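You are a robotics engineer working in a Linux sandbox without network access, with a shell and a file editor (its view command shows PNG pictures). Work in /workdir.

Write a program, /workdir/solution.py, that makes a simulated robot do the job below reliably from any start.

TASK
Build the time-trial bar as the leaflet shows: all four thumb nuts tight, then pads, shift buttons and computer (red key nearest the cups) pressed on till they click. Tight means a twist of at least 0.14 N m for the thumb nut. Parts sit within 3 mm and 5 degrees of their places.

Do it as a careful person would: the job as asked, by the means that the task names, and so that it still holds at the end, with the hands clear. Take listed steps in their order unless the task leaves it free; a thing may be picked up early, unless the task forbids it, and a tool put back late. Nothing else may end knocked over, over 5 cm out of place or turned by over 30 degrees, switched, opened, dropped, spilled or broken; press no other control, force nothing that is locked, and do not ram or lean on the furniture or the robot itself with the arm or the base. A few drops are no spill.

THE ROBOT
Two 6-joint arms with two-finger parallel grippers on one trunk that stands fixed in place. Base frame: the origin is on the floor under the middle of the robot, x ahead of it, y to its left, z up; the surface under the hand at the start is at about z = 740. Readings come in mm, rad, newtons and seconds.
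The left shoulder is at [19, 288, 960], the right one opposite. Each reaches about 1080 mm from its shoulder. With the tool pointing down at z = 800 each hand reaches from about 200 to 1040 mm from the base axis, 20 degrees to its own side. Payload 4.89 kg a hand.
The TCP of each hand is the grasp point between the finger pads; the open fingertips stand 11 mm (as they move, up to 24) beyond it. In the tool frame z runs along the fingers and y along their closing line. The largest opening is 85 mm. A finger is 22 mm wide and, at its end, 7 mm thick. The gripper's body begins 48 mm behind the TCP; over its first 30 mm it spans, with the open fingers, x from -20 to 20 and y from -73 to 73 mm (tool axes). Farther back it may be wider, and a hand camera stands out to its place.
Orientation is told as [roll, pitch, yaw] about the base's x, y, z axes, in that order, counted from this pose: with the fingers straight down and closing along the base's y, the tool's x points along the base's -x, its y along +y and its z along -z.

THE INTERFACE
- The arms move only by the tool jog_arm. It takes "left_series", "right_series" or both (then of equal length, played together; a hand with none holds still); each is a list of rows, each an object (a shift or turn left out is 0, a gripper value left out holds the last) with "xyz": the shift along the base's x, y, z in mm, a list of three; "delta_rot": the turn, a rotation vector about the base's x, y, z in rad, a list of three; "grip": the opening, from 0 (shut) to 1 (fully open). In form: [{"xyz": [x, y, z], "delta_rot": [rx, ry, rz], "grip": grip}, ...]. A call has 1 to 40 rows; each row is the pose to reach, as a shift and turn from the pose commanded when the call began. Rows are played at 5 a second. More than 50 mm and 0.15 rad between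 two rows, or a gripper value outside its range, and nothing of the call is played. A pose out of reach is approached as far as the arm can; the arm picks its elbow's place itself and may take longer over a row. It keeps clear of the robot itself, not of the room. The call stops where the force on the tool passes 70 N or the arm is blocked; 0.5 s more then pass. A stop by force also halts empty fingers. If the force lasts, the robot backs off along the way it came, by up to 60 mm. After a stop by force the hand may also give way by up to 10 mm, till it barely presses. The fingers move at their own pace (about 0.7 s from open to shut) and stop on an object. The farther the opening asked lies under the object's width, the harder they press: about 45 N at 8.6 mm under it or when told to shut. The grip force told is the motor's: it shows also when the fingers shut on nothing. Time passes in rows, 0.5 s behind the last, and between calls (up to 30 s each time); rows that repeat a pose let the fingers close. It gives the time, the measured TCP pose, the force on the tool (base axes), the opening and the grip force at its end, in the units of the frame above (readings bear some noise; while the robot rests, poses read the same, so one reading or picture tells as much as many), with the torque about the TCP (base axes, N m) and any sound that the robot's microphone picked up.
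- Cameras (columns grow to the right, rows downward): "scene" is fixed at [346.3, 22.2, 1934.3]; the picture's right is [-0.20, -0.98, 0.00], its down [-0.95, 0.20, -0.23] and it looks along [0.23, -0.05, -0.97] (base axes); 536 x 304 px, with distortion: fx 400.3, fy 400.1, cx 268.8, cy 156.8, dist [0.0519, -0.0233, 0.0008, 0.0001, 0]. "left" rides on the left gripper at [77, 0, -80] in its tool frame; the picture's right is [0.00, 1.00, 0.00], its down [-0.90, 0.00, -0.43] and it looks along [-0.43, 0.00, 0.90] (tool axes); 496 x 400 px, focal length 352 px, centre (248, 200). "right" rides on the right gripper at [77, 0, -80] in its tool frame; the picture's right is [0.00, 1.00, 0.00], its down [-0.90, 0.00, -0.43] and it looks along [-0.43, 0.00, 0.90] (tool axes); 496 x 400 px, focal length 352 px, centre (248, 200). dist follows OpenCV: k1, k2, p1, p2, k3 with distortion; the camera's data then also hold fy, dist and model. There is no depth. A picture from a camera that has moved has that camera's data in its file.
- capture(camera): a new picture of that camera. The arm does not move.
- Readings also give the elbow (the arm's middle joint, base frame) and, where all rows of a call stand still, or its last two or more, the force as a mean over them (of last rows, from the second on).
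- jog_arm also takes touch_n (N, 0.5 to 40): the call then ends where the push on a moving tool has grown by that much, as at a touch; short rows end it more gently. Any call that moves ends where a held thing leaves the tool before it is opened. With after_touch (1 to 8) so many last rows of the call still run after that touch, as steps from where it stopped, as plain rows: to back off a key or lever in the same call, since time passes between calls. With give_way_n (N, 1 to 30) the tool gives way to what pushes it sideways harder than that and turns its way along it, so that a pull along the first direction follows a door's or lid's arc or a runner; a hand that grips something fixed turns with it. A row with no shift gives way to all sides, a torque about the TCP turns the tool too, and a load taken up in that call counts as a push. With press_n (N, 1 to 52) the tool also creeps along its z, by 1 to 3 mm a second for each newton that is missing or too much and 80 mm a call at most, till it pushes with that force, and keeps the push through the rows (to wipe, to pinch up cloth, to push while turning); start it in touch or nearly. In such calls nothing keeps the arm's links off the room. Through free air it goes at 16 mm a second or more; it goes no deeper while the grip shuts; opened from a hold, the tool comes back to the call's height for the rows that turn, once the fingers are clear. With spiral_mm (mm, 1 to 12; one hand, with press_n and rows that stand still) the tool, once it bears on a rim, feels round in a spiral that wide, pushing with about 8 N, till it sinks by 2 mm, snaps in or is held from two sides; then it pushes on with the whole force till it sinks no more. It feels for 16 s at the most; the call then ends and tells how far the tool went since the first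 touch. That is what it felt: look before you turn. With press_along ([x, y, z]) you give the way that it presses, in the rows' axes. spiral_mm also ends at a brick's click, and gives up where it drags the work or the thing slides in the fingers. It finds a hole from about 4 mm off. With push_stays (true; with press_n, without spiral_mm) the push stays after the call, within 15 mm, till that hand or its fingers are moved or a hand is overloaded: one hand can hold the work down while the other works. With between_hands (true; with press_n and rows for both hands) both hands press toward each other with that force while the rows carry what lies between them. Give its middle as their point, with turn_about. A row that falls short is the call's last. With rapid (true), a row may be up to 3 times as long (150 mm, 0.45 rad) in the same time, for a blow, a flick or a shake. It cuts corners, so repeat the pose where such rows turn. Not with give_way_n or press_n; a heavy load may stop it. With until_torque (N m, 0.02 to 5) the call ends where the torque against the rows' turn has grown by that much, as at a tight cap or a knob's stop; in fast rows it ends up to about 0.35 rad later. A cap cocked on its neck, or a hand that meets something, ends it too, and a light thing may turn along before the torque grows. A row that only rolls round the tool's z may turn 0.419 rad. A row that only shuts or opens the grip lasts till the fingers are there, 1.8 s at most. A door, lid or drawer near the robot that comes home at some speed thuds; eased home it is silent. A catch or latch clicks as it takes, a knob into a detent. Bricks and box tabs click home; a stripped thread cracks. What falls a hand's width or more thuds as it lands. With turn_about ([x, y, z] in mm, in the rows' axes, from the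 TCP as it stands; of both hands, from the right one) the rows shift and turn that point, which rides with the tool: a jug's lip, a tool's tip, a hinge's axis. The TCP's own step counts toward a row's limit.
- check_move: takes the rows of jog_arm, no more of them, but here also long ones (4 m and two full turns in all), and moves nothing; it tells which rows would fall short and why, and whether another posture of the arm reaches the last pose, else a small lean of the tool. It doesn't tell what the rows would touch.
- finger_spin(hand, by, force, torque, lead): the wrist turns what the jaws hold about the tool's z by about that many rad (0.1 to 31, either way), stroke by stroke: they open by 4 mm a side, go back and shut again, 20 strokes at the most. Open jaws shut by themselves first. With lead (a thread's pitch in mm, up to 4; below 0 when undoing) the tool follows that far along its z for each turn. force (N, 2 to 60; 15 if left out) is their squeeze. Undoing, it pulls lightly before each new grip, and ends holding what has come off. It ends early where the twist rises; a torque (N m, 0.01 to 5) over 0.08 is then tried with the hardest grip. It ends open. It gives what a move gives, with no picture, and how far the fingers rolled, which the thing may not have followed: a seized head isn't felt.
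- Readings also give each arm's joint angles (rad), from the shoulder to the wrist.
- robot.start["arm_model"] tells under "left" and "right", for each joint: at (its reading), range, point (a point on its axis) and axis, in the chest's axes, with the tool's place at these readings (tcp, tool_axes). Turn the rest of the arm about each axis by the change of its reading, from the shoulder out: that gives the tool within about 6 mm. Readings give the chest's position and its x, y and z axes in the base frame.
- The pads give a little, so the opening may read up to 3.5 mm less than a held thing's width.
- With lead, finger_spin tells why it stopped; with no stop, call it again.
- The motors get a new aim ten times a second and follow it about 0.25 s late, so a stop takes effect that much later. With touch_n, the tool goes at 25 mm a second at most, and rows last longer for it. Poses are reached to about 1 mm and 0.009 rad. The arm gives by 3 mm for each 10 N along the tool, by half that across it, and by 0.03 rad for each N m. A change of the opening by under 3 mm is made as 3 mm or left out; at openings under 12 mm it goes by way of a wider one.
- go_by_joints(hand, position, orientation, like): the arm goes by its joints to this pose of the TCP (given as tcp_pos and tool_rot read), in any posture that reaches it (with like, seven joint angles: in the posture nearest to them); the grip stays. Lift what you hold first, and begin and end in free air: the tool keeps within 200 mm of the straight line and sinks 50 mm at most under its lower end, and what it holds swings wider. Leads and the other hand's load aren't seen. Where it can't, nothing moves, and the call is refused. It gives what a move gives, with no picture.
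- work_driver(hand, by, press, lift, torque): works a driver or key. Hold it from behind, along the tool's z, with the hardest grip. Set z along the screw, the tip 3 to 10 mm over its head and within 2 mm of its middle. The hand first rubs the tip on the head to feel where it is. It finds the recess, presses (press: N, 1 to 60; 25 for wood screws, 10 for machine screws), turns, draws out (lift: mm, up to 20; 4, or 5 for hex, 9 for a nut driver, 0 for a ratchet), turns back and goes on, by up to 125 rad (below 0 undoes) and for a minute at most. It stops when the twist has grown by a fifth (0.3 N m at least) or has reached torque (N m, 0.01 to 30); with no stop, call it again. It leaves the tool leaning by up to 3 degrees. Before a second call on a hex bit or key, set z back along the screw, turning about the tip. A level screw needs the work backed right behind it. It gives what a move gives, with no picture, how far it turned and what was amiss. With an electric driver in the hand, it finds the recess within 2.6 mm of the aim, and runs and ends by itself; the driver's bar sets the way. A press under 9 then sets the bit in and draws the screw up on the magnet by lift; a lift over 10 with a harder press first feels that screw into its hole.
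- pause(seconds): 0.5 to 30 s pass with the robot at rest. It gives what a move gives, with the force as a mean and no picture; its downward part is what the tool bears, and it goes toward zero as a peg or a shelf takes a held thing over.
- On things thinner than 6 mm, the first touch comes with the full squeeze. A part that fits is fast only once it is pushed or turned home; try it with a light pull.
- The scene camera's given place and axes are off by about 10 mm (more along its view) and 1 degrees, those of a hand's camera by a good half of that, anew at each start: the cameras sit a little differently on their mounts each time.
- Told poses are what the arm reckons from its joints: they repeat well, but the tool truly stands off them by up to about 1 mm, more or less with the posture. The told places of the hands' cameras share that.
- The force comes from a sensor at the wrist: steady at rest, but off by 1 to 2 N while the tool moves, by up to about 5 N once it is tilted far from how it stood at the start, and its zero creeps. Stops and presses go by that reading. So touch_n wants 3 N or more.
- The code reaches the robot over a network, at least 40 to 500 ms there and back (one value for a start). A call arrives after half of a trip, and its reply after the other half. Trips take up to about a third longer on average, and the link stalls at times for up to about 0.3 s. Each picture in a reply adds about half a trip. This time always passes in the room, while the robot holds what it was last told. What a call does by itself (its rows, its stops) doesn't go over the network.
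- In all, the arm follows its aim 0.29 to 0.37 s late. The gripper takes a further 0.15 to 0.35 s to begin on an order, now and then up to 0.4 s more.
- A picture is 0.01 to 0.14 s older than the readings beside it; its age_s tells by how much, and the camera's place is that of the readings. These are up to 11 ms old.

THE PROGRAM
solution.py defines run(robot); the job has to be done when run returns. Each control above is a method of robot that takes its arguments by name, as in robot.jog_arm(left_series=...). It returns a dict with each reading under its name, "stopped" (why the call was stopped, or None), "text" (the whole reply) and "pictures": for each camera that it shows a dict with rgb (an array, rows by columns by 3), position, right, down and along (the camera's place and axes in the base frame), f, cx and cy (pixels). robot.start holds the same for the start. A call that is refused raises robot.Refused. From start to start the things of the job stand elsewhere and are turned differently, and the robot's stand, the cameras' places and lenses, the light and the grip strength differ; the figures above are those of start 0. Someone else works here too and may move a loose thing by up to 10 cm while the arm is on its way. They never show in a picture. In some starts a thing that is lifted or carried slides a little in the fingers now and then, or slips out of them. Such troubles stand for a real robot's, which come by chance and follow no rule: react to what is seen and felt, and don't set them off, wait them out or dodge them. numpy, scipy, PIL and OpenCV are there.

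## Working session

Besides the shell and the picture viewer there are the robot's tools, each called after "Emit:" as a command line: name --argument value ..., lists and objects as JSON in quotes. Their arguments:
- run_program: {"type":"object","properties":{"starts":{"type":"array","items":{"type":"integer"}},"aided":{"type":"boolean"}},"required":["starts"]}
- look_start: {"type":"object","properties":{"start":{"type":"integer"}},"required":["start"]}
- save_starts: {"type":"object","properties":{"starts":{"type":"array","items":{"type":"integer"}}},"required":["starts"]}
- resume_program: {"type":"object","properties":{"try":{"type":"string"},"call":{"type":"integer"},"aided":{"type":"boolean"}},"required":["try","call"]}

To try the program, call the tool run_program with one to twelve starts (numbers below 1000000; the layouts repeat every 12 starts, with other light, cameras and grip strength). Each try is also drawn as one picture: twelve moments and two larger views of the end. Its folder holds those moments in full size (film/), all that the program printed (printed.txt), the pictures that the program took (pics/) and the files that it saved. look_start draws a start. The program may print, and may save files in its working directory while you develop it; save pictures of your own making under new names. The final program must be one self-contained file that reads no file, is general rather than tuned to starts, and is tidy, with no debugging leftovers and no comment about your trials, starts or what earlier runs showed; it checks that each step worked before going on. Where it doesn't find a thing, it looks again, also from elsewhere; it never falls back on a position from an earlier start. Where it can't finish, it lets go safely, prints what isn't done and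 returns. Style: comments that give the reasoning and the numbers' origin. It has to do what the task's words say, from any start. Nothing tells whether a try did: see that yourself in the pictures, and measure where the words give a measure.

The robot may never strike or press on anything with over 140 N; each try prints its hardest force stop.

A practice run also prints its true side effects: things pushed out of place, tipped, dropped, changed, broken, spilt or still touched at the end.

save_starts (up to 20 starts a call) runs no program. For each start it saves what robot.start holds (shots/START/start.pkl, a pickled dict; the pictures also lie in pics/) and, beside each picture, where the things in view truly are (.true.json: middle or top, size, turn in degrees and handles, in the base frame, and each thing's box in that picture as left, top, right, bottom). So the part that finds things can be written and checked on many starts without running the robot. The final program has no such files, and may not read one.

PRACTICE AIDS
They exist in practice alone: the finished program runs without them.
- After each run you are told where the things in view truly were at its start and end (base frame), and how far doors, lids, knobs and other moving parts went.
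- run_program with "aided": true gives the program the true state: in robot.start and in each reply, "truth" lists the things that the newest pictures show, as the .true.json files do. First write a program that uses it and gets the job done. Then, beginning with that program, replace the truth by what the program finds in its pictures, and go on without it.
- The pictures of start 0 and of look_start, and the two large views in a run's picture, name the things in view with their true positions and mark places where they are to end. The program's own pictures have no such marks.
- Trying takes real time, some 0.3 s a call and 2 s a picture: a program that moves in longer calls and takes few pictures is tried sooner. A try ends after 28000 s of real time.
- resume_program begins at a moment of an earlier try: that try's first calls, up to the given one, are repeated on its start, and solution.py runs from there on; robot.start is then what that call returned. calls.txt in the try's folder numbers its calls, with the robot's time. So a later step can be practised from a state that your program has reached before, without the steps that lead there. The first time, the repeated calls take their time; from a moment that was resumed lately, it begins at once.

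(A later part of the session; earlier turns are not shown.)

```bash
cd /workdir && cat src/a_geom.py src/b_models.py
```

```text
import dataclasses
import functools
import itertools
from typing import NamedTuple

import cv2
import numpy as np
from scipy import ndimage
from scipy.spatial import ConvexHull
from scipy.spatial.transform import Rotation


# ---------------------------------------------------------------------------------------------
# Poses: 4 x 4 matrices, mm and rad
# ---------------------------------------------------------------------------------------------

def pose(at=(0, 0, 0), turn=(0, 0, 0)):
    """The pose with this origin and this rotation (a rotation vector or a matrix)."""
    m = np.eye(4)
    m[:3, :3] = turn if np.ndim(turn) == 2 else Rotation.from_rotvec(turn).as_matrix()
    m[:3, 3] = at
    return m


def flat(x, y, z, yaw=0.0):
    return pose((x, y, z), (0, 0, yaw))


def inv(m):
    return pose(-m[:3, :3].T @ m[:3, 3], m[:3, :3].T)


def squared(m):
    """The pose with its axes made square again; rounding errors grow fast in repeated products."""
    return pose(m[:3, 3], Rotation.from_matrix(m[:3, :3]).as_matrix())


def apply(m, points):
    return np.asarray(points, float) @ m[:3, :3].T + m[:3, 3]


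def shifted(m, by):
    return pose(m[:3, 3] + by, m[:3, :3])


def at_height(m, z):
    return pose((*m[:2, 3], z), m[:3, :3])


def turn_between(a, b):
    """The rotation vector, in the parent's axes, that takes pose a's axes to b's."""
    return Rotation.from_matrix(b[:3, :3] @ a[:3, :3].T).as_rotvec()


def gap_between(a, b):
    """Distance and angle between two poses."""
    return norm(b[:3, 3] - a[:3, 3]), norm(turn_between(a, b))


def close(a, b, mm, rad):
    distance, angle = gap_between(a, b)
    return distance < mm and angle < rad


def blend(a, b, s):
    return pose(a[:3, 3] + s * (b[:3, 3] - a[:3, 3]),
                Rotation.from_rotvec(s * turn_between(a, b)).as_matrix() @ a[:3, :3])


def steps(a, b, mm, rad):
    """Poses from just after a to b, at most so far apart."""
    distance, angle = gap_between(a, b)
    n = int(max(distance / mm, angle / rad)) + 1
    return [blend(a, b, (k + 1) / n) for k in range(n)]


def yaw_of(m):
    return np.arctan2(m[1, 0], m[0, 0])


def tilt_of(m):
    return np.arccos(np.clip(m[2, 2], -1, 1))


def wrap(angle):
    return (angle + np.pi) % (2 * np.pi) - np.pi


def norm(v):
    return np.linalg.norm(v, axis=-1)


def unit(v):
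    v = np.asarray(v, float)
    return v / np.maximum(norm(v), 1e-9)[..., None]


def grid(*axes):
    return np.array(list(itertools.product(*axes)), float)


def within(columns, low, high):
    """Indices of the points, given as rows of x, y and z, that lie in a box."""
    x, y, z = columns
    return np.flatnonzero((x > low[0]) & (x < high[0]) & (y > low[1]) & (y < high[1]) & (z > low[2]) & (z < high[2]))


# ---------------------------------------------------------------------------------------------
# Shapes: unions of convex solids. One description serves for seeing and for keeping clear.
# ---------------------------------------------------------------------------------------------

def circle(radius, x=0.0, y=0.0, n=24):
    a = (np.arange(n) + 0.5) * 2 * np.pi / n
    return np.c_[x + radius * np.cos(a), y + radius * np.sin(a)]


def rounded(length, width, radius, x=0.0, y=0.0):
    """Outline of a rectangle with round corners; a stadium where the radius is half the width."""
    ring = circle(radius)
    return ring + np.sign(ring) * [length / 2 - radius, width / 2 - radius] + [x, y]


def level(outline, z):
    return np.c_[outline, np.full(len(outline), z)]


def prism(outline, z0, z1):
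    return np.r_[level(outline, z0), level(outline, z1)]


def box(xs, ys, zs):
    return grid(xs, ys, zs)


def tube(a, b, radius):
    """A round bar between two points of one x-z plane."""
    along = unit(np.subtract(b, a))
    ring = circle(radius) @ np.array([[0, 1, 0], np.cross(along, [0, 1, 0])])
    return np.r_[ring + a, ring + b]


class Solid:
    """The convex hull of some points."""

    def __init__(self, points):
        self.hull = ConvexHull(points)
        self.corners = self.hull.points[self.hull.vertices]
        self.planes = np.unique(self.hull.equations.round(5), axis=0)
        self.low, self.high = self.corners.min(0), self.corners.max(0)

    def edges(self):
        """Each edge's ends and the normals of the two faces that meet there."""
        hull = self.hull
        for i, (triangle, neighbours) in enumerate(zip(hull.simplices, hull.neighbors)):
            for k, j in enumerate(neighbours):
                if j > i and hull.equations[i, :3] @ hull.equations[j, :3] < 0.9999:
                    yield *hull.points[np.delete(triangle, k)], hull.equations[i, :3], hull.equations[j, :3]

    def distance(self, points):
        """Distance from the solid: negative inside, and never overstated."""
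        return (self.planes[:, :3] @ points.T + self.planes[:, 3:]).max(0)

    def hides(self, points, eye, grow):
        """Whether the solid, grown by so many mm, lies between each point and the eye."""
        start = points @ self.planes[:, :3].T + self.planes[:, 3] - grow
        end = self.planes[:, :3] @ eye + self.planes[:, 3] - grow
        with np.errstate(divide="ignore", invalid="ignore"):
            cut = start / (start - end)
        enter = np.where(start > 0, np.where(end > 0, np.inf, cut), 0).max(1)
        return enter < np.where(end > 0, cut, 1).min(1)


class Body:
    """A union of solids."""

    def __init__(self, solids):
        self.solids = [Solid(s) for s in solids]
        self.corners = np.vstack([s.corners for s in self.solids])
        self.bounds = grid(*zip(self.corners.min(0), self.corners.max(0)))

    def inside(self):
        """Some points spread through the body."""
        points = np.random.default_rng(0).uniform(self.bounds[0], self.bounds[-1], (5000, 3))
        return points[self.distance(points, 1.0) < -1][:40]

    def skin(self, spacing):
        """Points all over the surface, about this far apart."""
        points = [self.corners]
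        for triangle in np.vstack([s.hull.points[s.hull.simplices] for s in self.solids]):
            n = int(norm(triangle - np.roll(triangle, 1, 0)).max() / spacing) + 1
            i, j = np.tril_indices(n + 1)
            points.append(np.c_[n - i, i - j, j] / n @ triangle)
        points = np.vstack(points)
        first = np.unique(np.round(points / spacing), axis=0, return_index=True)[1]
        return points[first]

    def distance(self, points, up_to):
        found, columns = np.full(len(points), float(up_to)), points.T.copy()
        for s in self.solids:
            near = within(columns, s.low - up_to, s.high + up_to)
            if len(near):
                found[near] = np.minimum(found[near], s.distance(points[near]))
        return found

    def hides(self, points, eye, grow):
        hidden = np.zeros(len(points), bool)
        rays = unit(points - eye)
        for s in self.solids:
            to_middle = (s.low + s.high) / 2 - eye
            near = ~hidden & (norm(np.cross(rays, to_middle)) < norm(s.high - s.low) / 2 + 2 * abs(grow))
            if near.any():
                hidden[near] = s.hides(points[near], eye, grow)
        return hidden


class Shape(Body):
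    """A body with points along its edges and marks: closed lines on level faces, such as holes."""

    def __init__(self, solids, marks=(), spacing=3.0, painted=None, tolerance=0.6):
        super().__init__(solids)
        self.tolerance = tolerance                                      # mm that its true edges may lie off
        self.painted = self.inside if painted is None else painted      # where its colour is looked for
        up = np.array([0.0, 0, 1])
        lines = [(*edge, edge[2] @ edge[3] < 0.87, False) for s in self.solids for edge in s.edges()]
        for mark in marks:
            facing = up if mark[0, 2] > 0 else -up
            lines += [(a, b, facing, facing, True, True) for a, b in zip(mark, np.roll(mark, 1, 0))]
        rows = []
        for a, b, one, other, sharp, is_mark in lines:
            length = norm(b - a)
            n = max(1, round(length / spacing))
            rows += [[*(a + (b - a) * (k + 0.5) / n), *(b - a) / length, *one, *other, sharp, is_mark, length / n]
                     for k in range(n)]
        rows = np.array(rows)
        # An edge whose outside lies in or against a neighbouring solid is no edge of the whole.
        outside = rows[:, :3] + 0.6 * unit(rows[:, 6:9] + rows[:, 9:12])
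        joined = self.distance(outside, 1.0) < 0.05
        for face in (rows[:, 6:9], rows[:, 9:12]):
            joined |= self.distance(rows[:, :3] + 0.3 * face, 1.0) < 0.05
        rows = rows[~joined | (rows[:, 13] > 0)]
        self.points, self.tangents, self.faces = rows[:, :3], rows[:, 3:6], (rows[:, 6:9], rows[:, 9:12])
        self.sharp, self.is_mark, self.lengths = rows[:, 12] > 0, rows[:, 13] > 0, rows[:, 14]

    def edges_seen(self, eye):
        """Indices of the edge points that show from this eye, and which of them are outline."""
        front = [np.einsum("ij,ij->i", eye - self.points, face) > 0 for face in self.faces]
        index = np.flatnonzero((front[0] != front[1]) | (self.sharp & front[0]))
        index = index[~self.hides(self.points[index], eye, -0.15)]
        return index, (front[0] != front[1])[index]


# ---------------------------------------------------------------------------------------------
# The kit. Sizes in mm, measured on the parts. Each part's origin is the middle of its underside
# (between its holes, if it has any); x points forward as the part sits on the bar.
# ---------------------------------------------------------------------------------------------

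TABLE_Z = 740.0
STUD_X, STUD_Y, STUD_TOP = 22.0, 55.0, 144.0    # four M6 studs
LEAFLET_WIDTH = 420.0
PUCK_X, SOCKET_X = 92.0, 172.0                  # the computer's mount; an extension's open tip


def holes(z, ys=(0,)):
    return [level(circle(3.3, x, y, 16), z) for x in (-STUD_X, STUD_X) for y in ys]


def stand_shape():
    wing = [(-27, 66), (-13.5, 75.5), (13.5, 75.5), (24.3, 66), (13.5, 56.7), (-13.5, 56.7)]
    solids = [box((-49.7, 49.7), (-69.7, 69.7), (0, 10)), prism(circle(14.2), 10, 43), prism(circle(20), 43, 74.5),
              [(x, y, z) for x, z in wing for y in (-186, 186)]]
    for side in (-1, 1):
        y = 186 * side
        solids += [prism(rounded(84, 28, 14, 0, STUD_Y * side), 60.3, 80),
                   tube((-30, y, 66), (105, y, 66), 12), tube((105, y, 66), (135, y, 80), 12)]
        for end in (-1, 1):
            solids += [prism(circle(3, STUD_X * end, STUD_Y * side, 16), 80, STUD_TOP),
                       prism(circle(9, 38 * end, 58 * side), 10, 11.5)]
    return Shape(solids, spacing=4.0)


def riser_shape(height):
    return Shape([prism(rounded(84, 28, 14), 0, height)], holes(height) + holes(0))


def bridge_shape():
    lobes = [prism(rounded(84, 28, 14, 0, y), 0, 8) for y in (-STUD_Y, STUD_Y)]
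    return Shape(lobes + [box((-12.7, 12.7), (-STUD_Y, STUD_Y), (0, 8)), box((0, PUCK_X), (-11.8, 11.8), (0, 8)),
                          prism(circle(16, PUCK_X), 0, 8), prism(circle(11, PUCK_X), 8, 12)],
                 holes(8, (-STUD_Y, STUD_Y)) + holes(0, (-STUD_Y, STUD_Y)))


def extension_shape():
    return Shape([prism(rounded(122, 28, 14, 1), 0, 12), tube((50, 0, 11.5), (128, 0, 11.5), 10.7),
                  tube((128, 0, 11.5), (168, 0, 39.3), 10.7), prism(circle(11.5, SOCKET_X), 47, 88)],
                 holes(12) + holes(0) + [level(circle(8.6, SOCKET_X), 88)])


def cup_shape():
    # Pairs of outer and inner (y, z) along the half profile: foot, knee and rim of the wall.
    profile = [[(29.5, 0), (29, 4)], [(39, 7.5), (36.4, 9.6)], [(42, 19.2), (38.9, 19.8)]]
    strips = [[(side * y, z) for side in (-1, 1) for y, z in profile[0]]]
    strips += [[(side * y, z) for y, z in a + b] for side in (-1, 1) for a, b in zip(profile, profile[1:])]
    return Shape([[(x, y, z) for x in (-45, 45) for y, z in strip] for strip in strips], holes(4) + holes(0))


def nut_shape():
    return Shape([prism(circle(10), 0, 12)], [level(circle(3.5, n=16), z) for z in (0, 12)])


def pad_shape():
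    # Its edges are rounded and hardly stand out from its shadow.
    return Shape([np.r_[prism(rounded(88, 54, 3), 1.5, 19), prism(rounded(85, 51, 3), 0, 20.5)]], tolerance=1.2)


def button_shape():
    head = np.r_[prism(circle(11.6), 9, 20), level(circle(9.7), 22)]
    return Shape([prism(circle(7.5), 0, 9), head], [level(circle(6), 22.3)])


def computer_shape():
    def patch(x0, x1, y):
        return level(np.array([(x0, -y), (x1, -y), (x1, y), (x0, y)]), 18.2)
    # Only the red key, at the back, tells which way round it lies.
    return Shape([prism(rounded(68, 46, 7.5), 0, 18)], [patch(-17, 29, 18), patch(-29, -22, 13)],
                 painted=grid((-26.5, -24.5), (-9, -4.5, 0, 4.5, 9), (18,)))


def leaflet_shape():
    """A board that leans back over a base sheet; the origin is the middle of its lower edge."""
    profile = [(0, 0), (0, 2), (152, 266), (155, 264), (200, 0)]
    return Shape([[(x, y, z) for x, z in profile for y in (-LEAFLET_WIDTH / 2, LEAFLET_WIDTH / 2)]], spacing=12.0)


STAND, LEAFLET = stand_shape(), leaflet_shape()


SHUT = 1.2      # empty fingers read under this opening, and the thinnest wall that they take over it


class Hold(NamedTuple):
    """A place to pinch a part, in the part's frame."""
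    centre: tuple
    axis: tuple             # the fingers close along it
    width: float
    bite: float             # how far the fingertips reach past the centre
    seats: bool = False     # whether the part can go onto its seat in this hold

    def fits(self, gap):
        """The pads give, so the opening reads up to 3.5 mm under the width."""
        return max(self.width - 4, SHUT) < gap < self.width + 2.5


def across(xs, z, width, bite, y=0.0):
    """Holds across a part that runs along x, the best first."""
    return [Hold((x, y, z), (0, 1, 0), width, bite) for x in xs]


def around(x, z, width, bite):
    """Holds on a round part."""
    return [Hold((x, 0, z), (-np.sin(a), np.cos(a), 0), width, bite) for a in np.radians(range(0, 180, 30))]


def seating(holds):
    return [hold._replace(seats=True) for hold in holds]


def cup_holds(xs):
    """A cup is as wide as the open hand, so it is taken by one wall, which leans out by 14.4 degrees."""
    return [Hold((x, side * 39.1, 15), unit((0, side, -0.257)), 3, 4) for x in xs for side in (1, -1)]


@dataclasses.dataclass(eq=False)
class Kind:
    """One sort of part. Seats and heights are in the stand's frame."""
    name: str
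    shape: Shape
    colour: str
    symmetry: int               # in how many turns about its z it looks alike
    seats: list
    holds: list
    fastening: str = "stack"
    entry: float = STUD_TOP     # the height of its underside where it meets studs, socket or rim
    proud: float = 3.0          # how far over its seat it may stop, once it is in, under a light push
    lean: float = 0.25          # rad that the fingers may lean as they seat it
    sides: tuple = ()           # the other sides that it may come to lie on when it is dropped

    def __post_init__(self):
        self.skin = self.shape.skin(5.0)
        self.radius = norm(self.shape.corners[:, :2]).max()
        self.hover = max(self.entry, STUD_TOP) + 22
        # It lies on the face of its hull that a plumb line from its middle meets.
        planes, middle = Solid(self.shape.corners).planes, np.r_[self.shape.inside.mean(0), 1]
        self.tumbles = [self.lying(planes[np.argmax(planes[:, :3] @ side / -(planes @ middle)), :3]) for side in self.sides]

    def lying(self, down):
        """Its pose on the plane z = 0 with this direction of its own pointing down."""
        axis = np.cross(down, (0, 0, -1)) if norm(down[:2]) > 1e-3 else (0, 1, 0)
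        turned = pose(turn=np.arccos(np.clip(-down[2], -1, 1)) * unit(axis))
        return shifted(turned, (0, 0, -apply(turned, self.shape.corners)[:, 2].min()))

    def alike(self, where):
        return [where @ flat(0, 0, 0, 2 * np.pi * k / self.symmetry) for k in range(self.symmetry)]


def pair(z, x=0.0):
    return [pose((x, STUD_Y, z)), pose((x, -STUD_Y, z))]


ROUND = 12

# In the order of the leaflet's steps. Each seat lies on top of the part before.
KINDS = [
    Kind("red riser", riser_shape(20), "red", 2, pair(80),
         seating(across((0,), 10, 28, 6)) + across((-25, 25), 10, 28, 6) + [Hold((0, 0, 10), (0, 0, 1), 20, 0)],
         sides=[(0, 1, 0)]),
    Kind("silver riser", riser_shape(10), "silver", 2, pair(100),
         seating(across((0,), 5, 28, 3)) + across((-25, 25), 5, 28, 3)),
    Kind("bridge", bridge_shape(), "blue", 1, [pose((0, 0, 110))],
         seating(across((30, 45), 4, 23.6, 2.5)) + across((60,), 4, 23.6, 2.5) + around(PUCK_X, 4, 32, 2.5)[:1]
         + [hold for y in (-STUD_Y, STUD_Y) for hold in across((28, -28), 4, 28, 2.5, y)]),
    Kind("extension", extension_shape(), "black", 1, pair(118),
         seating(across((38,), 6, 28, 3.5)) + across((80, 112), 11.5, 21.4, 7) + across((5, -30), 6, 28, 3.5)
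         + around(SOCKET_X, 70, 23, 10), proud=4, sides=[(0, 1, 0), (0, -1, 0)]),
    Kind("cup", cup_shape(), "white", 2, pair(130), seating(cup_holds((0,))) + cup_holds((-28, 28))),
    # A nut drops 4.5 mm onto its stud before the thread takes, and is spun about the tool's axis.
    Kind("thumb nut", nut_shape(), "yellow", ROUND, pair(134, -STUD_X) + pair(134, STUD_X),
         seating(around(0, 7, 20, 3.5)), "screw", proud=8, lean=0, sides=[(1, 0, 0)]),
    Kind("pad", pad_shape(), "dark", 2, pair(134),
         seating(across((0,), 15, 53.6, 4)) + across((-25, 25), 12, 53.6, 6), "click", entry=150, proud=13),
    # The extensions' tips may be out of reach for upright fingers.
    Kind("shift button", button_shape(), "orange", ROUND, pair(197, SOCKET_X),
         seating(around(0, 15, 23.2, 4)), "click", entry=206, proud=6, lean=0.65, sides=[(1, 0, 0), (0, 0, 1)]),
    Kind("computer", computer_shape(), "red", 1, [pose((PUCK_X, 0, 118))],
         seating(across((0,), 11, 46, 5)) + across((-15, 15), 11, 46, 5), "click", entry=122, proud=5)]


# ---------------------------------------------------------------------------------------------
# The hand, in the tool frame
# ---------------------------------------------------------------------------------------------

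FULL_GAP = 85.0
DOWN = np.diag([-1.0, 1, -1])                   # the tool's axes at roll = pitch = yaw = 0
CAMERA_MOUNT = pose((76.9, 0, -80.3), unit([(0, 1, 0), (-0.9028, 0, -0.43), (-0.43, 0, 0.9028)]).T)


def tip_reach(gap):
    """How far the fingertips stand beyond the TCP: they swing on 57.5 mm links, from 11 to 24 mm."""
    return np.sqrt(57.5 ** 2 - (gap / 2 - 5.5) ** 2) - 33


def finger_solids(gap):
    """Pad, back and linkage of both fingers."""
    g, t, s = gap / 2, tip_reach(gap), gap / FULL_GAP
    pieces = [(11, [(g, t), (g + 7, t), (g, t - 38), (g + 7, t - 38)]),
              (8, [(g + 7, t - 5), (g + 11.5, t - 8), (g + 14, t - 38), (g + 7, t - 38)]),
              (19, [(g, t - 38), (g + 14, t - 38), (g + 28, t - 42), (g + 32, t - 50),
                    (65 + 8 * s, -58 - 22 * s), (58 + 8 * s, -70 - 22 * s), (8, -75), (8, -62)])]
    return [[(x, side * y, z) for x in (-half, half) for y, z in outline]
            for side in (-1, 1) for half, outline in pieces]


BODY_SOLIDS = [[(x, y, z) for x in (-16, 16) for y, z in grid((-18, 18), (-47,)).tolist() + [(-43, -80), (43, -80), (-38, -100), (38, -100)]],
               prism(circle(39, n=12), -300, -95),
               [(x, y, z) for y in (-16, 16) for x, z in ((86, -78), (98, -103), (70, -115), (58, -92), (36, -125), (36, -112))]]
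```

```bash
cd /workdir && cat src/c_vision.py src/d_arm.py
```

```text
# ---------------------------------------------------------------------------------------------
# Seeing: shapes are fitted to the edges in pictures
# ---------------------------------------------------------------------------------------------

# Hue and its tolerance in degrees; brightness against the table's. Gloss and shade shift both a lot.
HUES = {"red": (0, 9), "orange": (20, 9), "yellow": (46, 11), "blue": (214, 14)}
GREYS = {"black": (0, 0.5), "dark": (0.35, 0.92), "silver": (0.3, 9), "white": (1.0, 9)}


def ramp(value, zero, one):
    return np.clip((value - zero) / (one - zero), 0, 1)


def grey_levels(change, light):
    """A small change of light in the picture's own levels, so that dark edges count as they do for the eye."""
    return 116 * change / (np.maximum(light.mean(-1), 0) + 0.003) ** 0.55


def to_bytes(image):
    """Values from 0 to 1 as bytes, which take a quarter of the memory."""
    return (255 * image + 0.5).astype(np.uint8)


@functools.cache
def fingers(gap):
    return Body(finger_solids(gap))


class Sight:
    """What a hand camera has in view from one tool pose. It follows the arm's latest calibration."""

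    def __init__(self, arm, tool, gap):
        self.arm, self.gap = arm, gap
        self.told = shifted(tool, -arm.offset)
        self.focal = arm.lens["f"]
        self.centre = np.array([arm.lens["cx"], arm.lens["cy"]]) - 0.5
        self.size = np.array(np.shape(arm.lens["rgb"])[1::-1])

    @property
    def tool(self):
        return shifted(self.told, self.arm.offset)

    @property
    def fingers(self):
        return fingers(round(self.gap)), self.tool

    @property
    def camera(self):
        return self.tool @ CAMERA_MOUNT @ self.arm.camera_error

    def project(self, points):
        """Pixels of points in the base frame; far off the picture for points behind the camera."""
        q = apply(inv(self.camera), points)
        return self.focal * q[..., :2] / np.maximum(q[..., 2:], 1e-2) + self.centre

    def shows(self, points, others=(), grow=1.0):
        """Which points lie in the picture, hidden neither by the fingers nor by the other things."""
        pixels = self.project(points)
        seen = np.all((pixels > 3) & (pixels < self.size - 4), axis=1)
        for shape, where in (self.fingers, *others):
            if seen.any():
                back = inv(where)
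                seen[seen] = ~shape.hides(apply(back, points[seen]), apply(back, self.camera[:3, 3]), grow)
        return seen

    def share(self, shape, where, others):
        """How much of the shape is in the picture and not hidden by other things."""
        return self.shows(apply(where, shape.points[::1 + len(shape.points) // 40]), others).mean()


class View(Sight):
    """One picture of a hand camera."""

    def __init__(self, picture, arm):
        axes = Rotation.from_matrix(np.array([picture["right"], picture["down"], picture["along"]]).T)
        super().__init__(arm, pose(picture["position"] + arm.offset, axes.as_matrix()) @ inv(CAMERA_MOUNT), arm.gap)
        self.rgb = np.asarray(picture["rgb"])
        # Blur acts on light, not on stored values: only in linear light does an edge keep its place.
        self.light = cv2.GaussianBlur((self.rgb.astype(np.float32) / 255) ** 2.2, (0, 0), 0.6)
        # Most of a picture is smooth, so its median contrast is the grain; edges are judged against that.
        rows = self.light[::4]
        self.grain = max(1.0, np.median(grey_levels(norm(rows[:, 2:] - rows[:, :-2]) / 2, rows[:, 1:-1])))
        self.tints = {}

    def clear_of(self, things):
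        """A mask of the pixels that show neither the fingers nor any of these things."""
        mask = np.ones(self.rgb.shape[:2], np.uint8)
        for shape, where in (self.fingers, *things):
            to_camera = inv(self.camera) @ where
            for solid in shape.solids:
                q = apply(to_camera, solid.corners)
                if (q[:, 2] > 5).any():
                    pixels = self.focal * q[:, :2] / np.maximum(q[:, 2:], 5) + self.centre
                    cv2.fillConvexPoly(mask, cv2.convexHull(pixels.round().astype(np.int32)), 0)
        return cv2.erode(mask, np.ones((7, 7)), borderValue=0)

    def tone(self):
        """The picture with the grey of the table, which fills most of it, scaled to 1."""
        image = self.light ** (1 / 2.2)
        pixels = image[160::2, ::2].reshape(-1, 3)      # below the fingers
        value = pixels.mean(1)
        return image / np.maximum(np.median(pixels[value >= 0.6 * np.percentile(value, 80)], axis=0), 0.05)

    def tint(self, colour):
        """How well each pixel has this colour, from 0 to 1."""
        if colour not in self.tints:
            hue, saturation, value = cv2.split(cv2.cvtColor(self.tone, cv2.COLOR_RGB2HSV))
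            if colour in HUES:
                middle, half_width = HUES[colour]
                off = abs((hue - middle + 180) % 360 - 180)
                tint = ramp(off, half_width + 6, half_width) * ramp(saturation, 0.2, 0.35) * ramp(value, 0.1, 0.2)
            elif colour in GREYS:
                low, high = GREYS[colour]
                tint = ramp(value, low - 0.12, low) * ramp(value, high + 0.12, high) * ramp(saturation * value, 0.25, 0.15)
            else:
                tint = self.bare()
            self.tints[colour] = to_bytes(tint)
        return self.tints[colour] / np.float32(255)

    def bare(self):
        """A mask of the pixels that show bare table: wide smooth patches of its grey, and shade."""
        image = cv2.GaussianBlur(np.log(self.tone + 0.15), (0, 0), 1.0)
        slope = sum(cv2.Sobel(image, -1, *order, scale=1 / 8) ** 2 for order in ((0, 1), (1, 0))).mean(2) ** 0.5
        value = self.tone.mean(2)
        smooth = (slope < 0.025) & (value > 0.3) & (np.ptp(self.tone, axis=2) < 0.2)
        labels, count = ndimage.label(ndimage.binary_erosion(smooth, border_value=1))
        wide = (np.bincount(labels.ravel()) > 500) & (ndimage.mean(value, labels, np.arange(count + 1)) < 1.19)
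        return ndimage.binary_dilation((labels > 0) & (wide[labels] | (value < 0.8)), iterations=2)

    def sample(self, image, pixels):
        pixels = np.clip(pixels, -5, 5000).astype(np.float32)
        return cv2.remap(image, pixels[..., 0], pixels[..., 1], cv2.INTER_CUBIC, borderMode=cv2.BORDER_REPLICATE)


class EdgeMatch:
    """A shape's visible edge points in one view, each with the picture's edge next to it."""

    def __init__(self, view, shape, where, others, reach):
        self.view = view
        index, outline = shape.edges_seen(apply(inv(where), view.camera[:3, 3]))
        seen = view.shows(apply(where, shape.points[index]), others)
        index, self.outline = index[seen], outline[seen]
        self.points, self.is_mark = shape.points[index], shape.is_mark[index]
        self.count = len(index)
        if not self.count:
            return
        pixels = view.project(apply(where, self.points))
        step = view.project(apply(where, self.points + 0.1 * shape.tangents[index])) - pixels
        self.normals = unit(step[:, ::-1] * [-1, 1])
        self.length = 10 * norm(step) * shape.lengths[index]                # in pixels
        self.tolerance = np.maximum(1.3, shape.tolerance * view.focal / norm(apply(where, self.points) - view.camera[:3, 3]))
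        offsets = np.arange(-reach - 1.5, reach + 1.51, 0.5)
        # Three profiles side by side even out the grain.
        aside = unit(step) * np.clip(self.length / 3, 0.7, 1.5)[:, None]
        profile = sum(view.sample(view.light, (pixels + k * aside)[:, None] + offsets[:, None] * self.normals[:, None])
                      for k in (-1, 0, 1)) / 3
        rise = profile[:, 2:] - profile[:, :-2]
        slope, offsets = norm(rise), offsets[2:-2]
        contrast = grey_levels(slope, profile[:, 1:-1])[:, 1:-1] / view.grain
        peaks = (slope[:, 1:-1] >= slope[:, 2:]) & (slope[:, 1:-1] > slope[:, :-2])
        merit = peaks * np.minimum(contrast, 20) * np.exp(-0.7 * (offsets / reach) ** 2)
        rows, k = np.arange(self.count), merit.argmax(1)
        a, b, c = (slope[rows, k + i] for i in range(3))
        self.offset = offsets[k] + np.clip(0.25 * (a - c) / np.minimum(a - 2 * b + c, -1e-9), -0.25, 0.25)
        self.found = pixels + self.offset[:, None] * self.normals
        # Grain alone makes peaks of up to three times its median.
        self.strength = ramp(contrast[rows, k], 2.5, 7) * peaks[rows, k]
        self.polarity = np.sign(rise[rows, k + 1].sum(1))

    def linearised(self, where, about):
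        """Misses along the normals, and their change with a small move of the shape and of the camera."""
        to_camera = inv(self.view.camera) @ where
        q = apply(to_camera, self.points)
        miss = np.einsum("ij,ij->i", self.view.project(apply(where, self.points)) - self.found, self.normals)
        by_q = np.c_[self.normals, -np.einsum("ij,ij->i", self.normals, q[:, :2]) / q[:, 2]]
        by_q *= self.view.focal / q[:, 2:]
        by_point = by_q @ (to_camera @ about)[:3, :3]
        return miss, np.c_[by_point, np.cross(apply(inv(about), self.points), by_point)], -np.c_[by_q, np.cross(q, by_q)]


# How far a pose on the table may differ from its guess, along and about x, y, z (mm, rad).
ON_TABLE = (30, 30, 0.7, 0.003, 0.003, 0.5)
VIEW_NOISE = 0.5        # px: the told pose of each single view is off by about that
EDGE_NOISE = 1.0        # px for 3 px of edge; above their scatter, since neighbours err together


def fit(shape, guess, views, others=(), freedom=ON_TABLE, reaches=(6, 3, 2, 1.5), about=np.eye(4), calibrate=False):
    """The pose near the guess at which the shape's edges lie best on those of the pictures.

    The freedom counts along and about the axes of about, a pose in the shape's frame.
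    With calibrate, the error of the camera's mount is solved for too. Returns the pose and the
    edge matches of the last round.
    """
    where, matches = guess, []
    for reach in reaches:
        matches = [m for m in (EdgeMatch(v, shape, where, others, reach) for v in views) if m.count]
        if not matches:
            break
        # Unknowns: pose (6), camera mount (6), a shift of all edges to their dark side, a shift per view.
        blocks = []
        for i, m in enumerate(matches):
            miss, by_pose, by_camera = m.linearised(where, about)
            by_view = np.zeros((m.count, 2 * len(matches)))
            by_view[:, 2 * i:2 * i + 2] = m.normals
            weight = m.strength * np.minimum(m.length / 3, 1.5) / EDGE_NOISE ** 2
            blocks.append(np.c_[miss, weight, by_pose, by_camera, m.polarity, by_view])
        table = np.vstack(blocks)
        miss, weight, jacobian = table[:, 0], table[:, 1], table[:, 2:]
        spread = np.r_[freedom, np.array([10, 10, 10, 0.02, 0.02, 0.02]) * (1 if calibrate else 1e-6), 0.3,
                       np.full(2 * len(matches), VIEW_NOISE / 4 if len(matches) > 1 else 1e-4)]
        so_far = inv(guess @ about) @ where @ about
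        drift = np.zeros(len(spread))
        drift[:6] = np.r_[so_far[:3, 3], turn_between(np.eye(4), so_far)]
        x = np.zeros(len(spread))
        for _ in range(6):
            w = weight / (1 + ((miss + jacobian @ x) / (reach / 3)) ** 2)
            x = -np.linalg.solve(jacobian.T @ (jacobian * w[:, None]) + np.diag(spread ** -2.0),
                                 jacobian.T @ (w * miss) + drift / spread ** 2)
        where = squared(where @ about @ pose(x[:3], x[3:6]) @ inv(about))
        if calibrate:
            views[0].arm.camera_error = views[0].arm.camera_error @ pose(x[6:9], x[9:12])
    return where, matches


def support(matches):
    """The share of the visible outline and marks that has an edge of the picture on it."""
    hit = total = 0.0
    for m in matches:
        length = m.length * (m.outline | m.is_mark)
        hit += (length * m.strength * (abs(m.offset) < m.tolerance)).sum()
        total += length.sum()
    return hit / max(total, 20.0)


# ---------------------------------------------------------------------------------------------
# One arm: its reach, its moves, its camera
# ---------------------------------------------------------------------------------------------

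ROW_MM, ROW_RAD = 46.0, 0.135       # a little under what one row may take


class Trouble(Exception):
    """A step did not work out; the caller may look again and retry."""


class Arm:
    def __init__(self, robot, name):
        self.robot, self.name = robot, name
        self.side = 1 if name == "left" else -1
        self.reading = robot.start
        self.lens = robot.start["pictures"][name]
        self.heard = ""
        self.camera_error = np.eye(4)       # true camera pose in the frame of the told one
        self.offset = np.zeros(3)           # brings the places that this arm tells into line with the other's
        self.tcp_bias = np.zeros(3)         # the TCP as the camera's pose implies it, less the told TCP
        self.stand = None                   # the stand's pose as this arm sees it
        self.latest = None                  # the picture taken since the last move, if any
        self.aim = self.tool                # the commanded pose, which rows count from
        self.random = np.random.default_rng(0)
        self.balks = []                     # tool poses that it failed to get to or to grip at
        model = robot.start["arm_model"][name]
        self.turning = [i for i, axis in enumerate(model["axis"]) if norm(axis) > 0.5]
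        chest = pose(robot.start["chest position"], np.array(robot.start["chest axes"]).T)
        self.zero = np.array(model["at"])[self.turning]
        # The model is good to 6 mm only, so the joints keep short of their ends, and the elbow
        # and the wrist well short of straight, where the arm would have to turn fast.
        self.limits = np.array(model["range"])[self.turning] + (0.12, -0.12)
        self.limits[2, 0], self.limits[4] = 0.35, (0.35, np.pi - 0.35)
        # Leaning back or folded any farther, the arm comes near the trunk or its own shoulder.
        self.limits[1, 0], self.limits[2, 1] = -0.7, 2.6
        self.pivots = apply(chest, np.array(model["point"])[self.turning])
        self.axes = unit(np.array(model["axis"])[self.turning]) @ chest[:3, :3].T
        self.home = chest @ pose(model["tcp"], Rotation.from_matrix(np.array(model["tool_axes"]).T).as_matrix())

    def read(self, key):
        return np.array(self.reading[f"{self.name}_{key}"], float)

    @property
    def tool(self):
        """The measured pose of the TCP, in the frame that this arm's pictures are told in."""
        if self.latest is not None:
            return self.latest.tool
        axes = Rotation.from_euler("xyz", self.read("tool_rot")).as_matrix() @ DOWN
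        return pose(self.read("tcp_pos") + self.tcp_bias, axes)

    @property
    def gap(self):
        return float(np.clip(self.read("finger_gap"), 0, FULL_GAP))

    @property
    def joints(self):
        return self.read("joint angles")[self.turning]

    def forward(self, joints):
        """The tool's pose, and a point on and the direction of each joint's axis."""
        turns = Rotation.from_rotvec(self.axes * (joints - self.zero)[:, None]).as_matrix()
        turn, shift, pivots, axes = np.eye(3), np.zeros(3), [], []
        for own, pivot, axis in zip(turns, self.pivots, self.axes):
            pivots.append(turn @ pivot + shift)
            axes.append(turn @ axis)
            turn = turn @ own
            shift = pivots[-1] - turn @ pivot
        return pose(shift, turn) @ self.home, np.array(pivots), np.array(axes)

    def solve(self, target, near=None):
        """Joint angles for a tool pose, or None if it is out of reach.

        With near, the wrist roll stays continuous with those angles; else it is the least roll.
        """
        joints = (self.zero if near is None else near).copy()
        for _ in range(25):
            tool, pivots, axes = self.forward(joints)
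            # The first five joints place the TCP and aim the fingers; the last one only rolls.
            miss = np.r_[target[:3, 3] - tool[:3, 3], 300 * (target[:3, 2] - tool[:3, 2])]
            if norm(miss) < 0.3:
                break
            jacobian = np.c_[np.cross(axes, tool[:3, 3] - pivots), 300 * np.cross(axes, tool[:3, 2])][:5].T
            step = np.linalg.solve(jacobian.T @ jacobian + 30 * np.eye(5), jacobian.T @ miss)
            joints[:5] += step * min(1, 0.5 / abs(step).max())
            joints[2] = max(joints[2], 0.2)
        else:
            return None
        joints[5] += turn_between(tool, target) @ axes[5]
        if near is None:
            joints[5] = wrap(joints[5])
        return joints

    def balks_near(self, tool):
        return sum(close(tool, balk, 10, 0.15) for balk in self.balks)

    def body(self):
        """The forearm and hand where they are now, with the room that the robot keeps between its arms."""
        line = [*self.forward(self.joints)[1][2:], self.tool[:3, 3]]
        cube = 85 * grid((-1, 1), (-1, 1), (-1, 1))
        return Body([np.r_[a + cube, b + cube] for a, b in zip(line, line[1:])]), np.eye(4)

    def call(self, control, **arguments):
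        try:
            self.reading = getattr(self.robot, control)(**arguments)
        except self.robot.Refused as refusal:
            raise Trouble(f"{control} was refused: {refusal}") from refusal
        self.heard += str(self.reading.get("heard") or "")
        self.latest = None
        self.aim = self.tool
        return self.reading

    def jog(self, rows, **options):
        return self.call("jog_arm", **{f"{self.name}_series": rows}, **options)["stopped"]

    def as_rows(self, poses):
        """Poses as rows. A turn goes on past half a circle, as it would else be read the other way round."""
        rows, turn = [], np.zeros(3)
        for p in poses:
            short = turn_between(self.aim, p)
            turn = min(short, short - 2 * np.pi * unit(short), key=lambda way: norm(way - turn))
            rows.append({"xyz": (p[:3, 3] - self.aim[:3, 3]).tolist(), "delta_rot": turn.tolist()})
        return rows

    def reaches(self, poses):
        """Whether the robot, which keeps clear of itself, can follow these poses."""
        some = poses[::-1][::1 + len(poses) // 40][::-1]
        try:
            verdict = self.robot.check_move(**{f"{self.name}_series": self.as_rows(some)})["text"]
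        except self.robot.Refused:
            return False
        if "fall short" in verdict: note("  UNREACHABLE", poses[-1], verdict[30:])
        return "fall short" not in verdict

    def play(self, poses, **options):
        """Plays poses as rows. Returns why it stopped, or None."""
        for first in range(0, len(poses), 40):
            start, part = self.aim, poses[first:first + 40]
            if self.jog(self.as_rows(part), **options):
                break
            if first + 40 < len(poses) and not close(part[-1], self.tool, 4, 0.03):
                return "it fell short"
            # The tool stops a few tenths of a mm off its aim, by chance. Taking each reading for
            # the aim would add up two such errors; a third of it only mends a lasting offset.
            if close(part[-1], self.tool, 2.5, 0.03) and "press_n" not in options:
                self.aim = blend(part[-1], self.tool, 0.33 if gap_between(start, part[-1])[0] > 1 else 0)
        return self.reading["stopped"]

    def rows_through(self, waypoints, step=ROW_MM):
        return [row for a, b in zip([self.aim, *waypoints], waypoints)
                for row in steps(a, b, step, min(step / 200, ROW_RAD))]

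    def travel(self, rows):
        """Plays rows that should meet nothing. Where they do, the hand goes a little way back as it came."""
        way = [self.aim, *rows]
        stopped = self.play(rows) or ("it fell short" if gap_between(rows[-1], self.tool)[0] > 8 else None)
        if stopped:
            if "left the tool" not in stopped:
                reached = np.argmin([np.dot(gap_between(row, self.tool), (1, 300)) for row in way])
                self.play(self.rows_through(way[reached::-1][:4], 20))
            raise Trouble(f"the {self.name} arm was stopped: {stopped}")

    def exactly(self, target):
        """Goes to a pose close by, to 0.3 mm across.

        The arm doesn't act on steps under about 1 mm and ends each move off by chance. So it
        comes in from a little way off, again if need be.
        """
        for _ in range(5):
            self.travel(self.rows_through([shifted(target, (2.5, 2.5, 2.5)) @ pose(turn=(0.02, 0.02, 0.02)), target]))
            if norm((self.tool - target)[:2, 3]) < 0.3 and gap_between(target, self.tool)[1] < 0.006:
                break

    def grip(self, gap):
        aim = self.aim
        self.jog([{"grip": float(np.clip(gap / FULL_GAP, 0, 1))}])
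        if close(aim, self.tool, 2.5, 0.03):
            self.aim = aim

    def relax(self, free):
        """Gives way till the force is as in free air. The arm yields by up to 0.3 mm a newton."""
        for _ in range(4):
            push = self.read("force") - free
            if norm(push) < 4:
                break
            self.play(self.rows_through([shifted(self.aim, 0.25 * push)], 5))

    def realign(self, by):
        self.offset, self.tcp_bias = self.offset + by, self.tcp_bias + by
        self.aim, self.stand = shifted(self.aim, by), shifted(self.stand, by)

    def look(self):
        self.latest = View(self.robot.capture(camera=self.name)["pictures"][self.name], self)
        bias = self.latest.tool[:3, 3] - self.read("tcp_pos")
        self.aim, self.tcp_bias = shifted(self.aim, bias - self.tcp_bias), bias
        return self.latest
```

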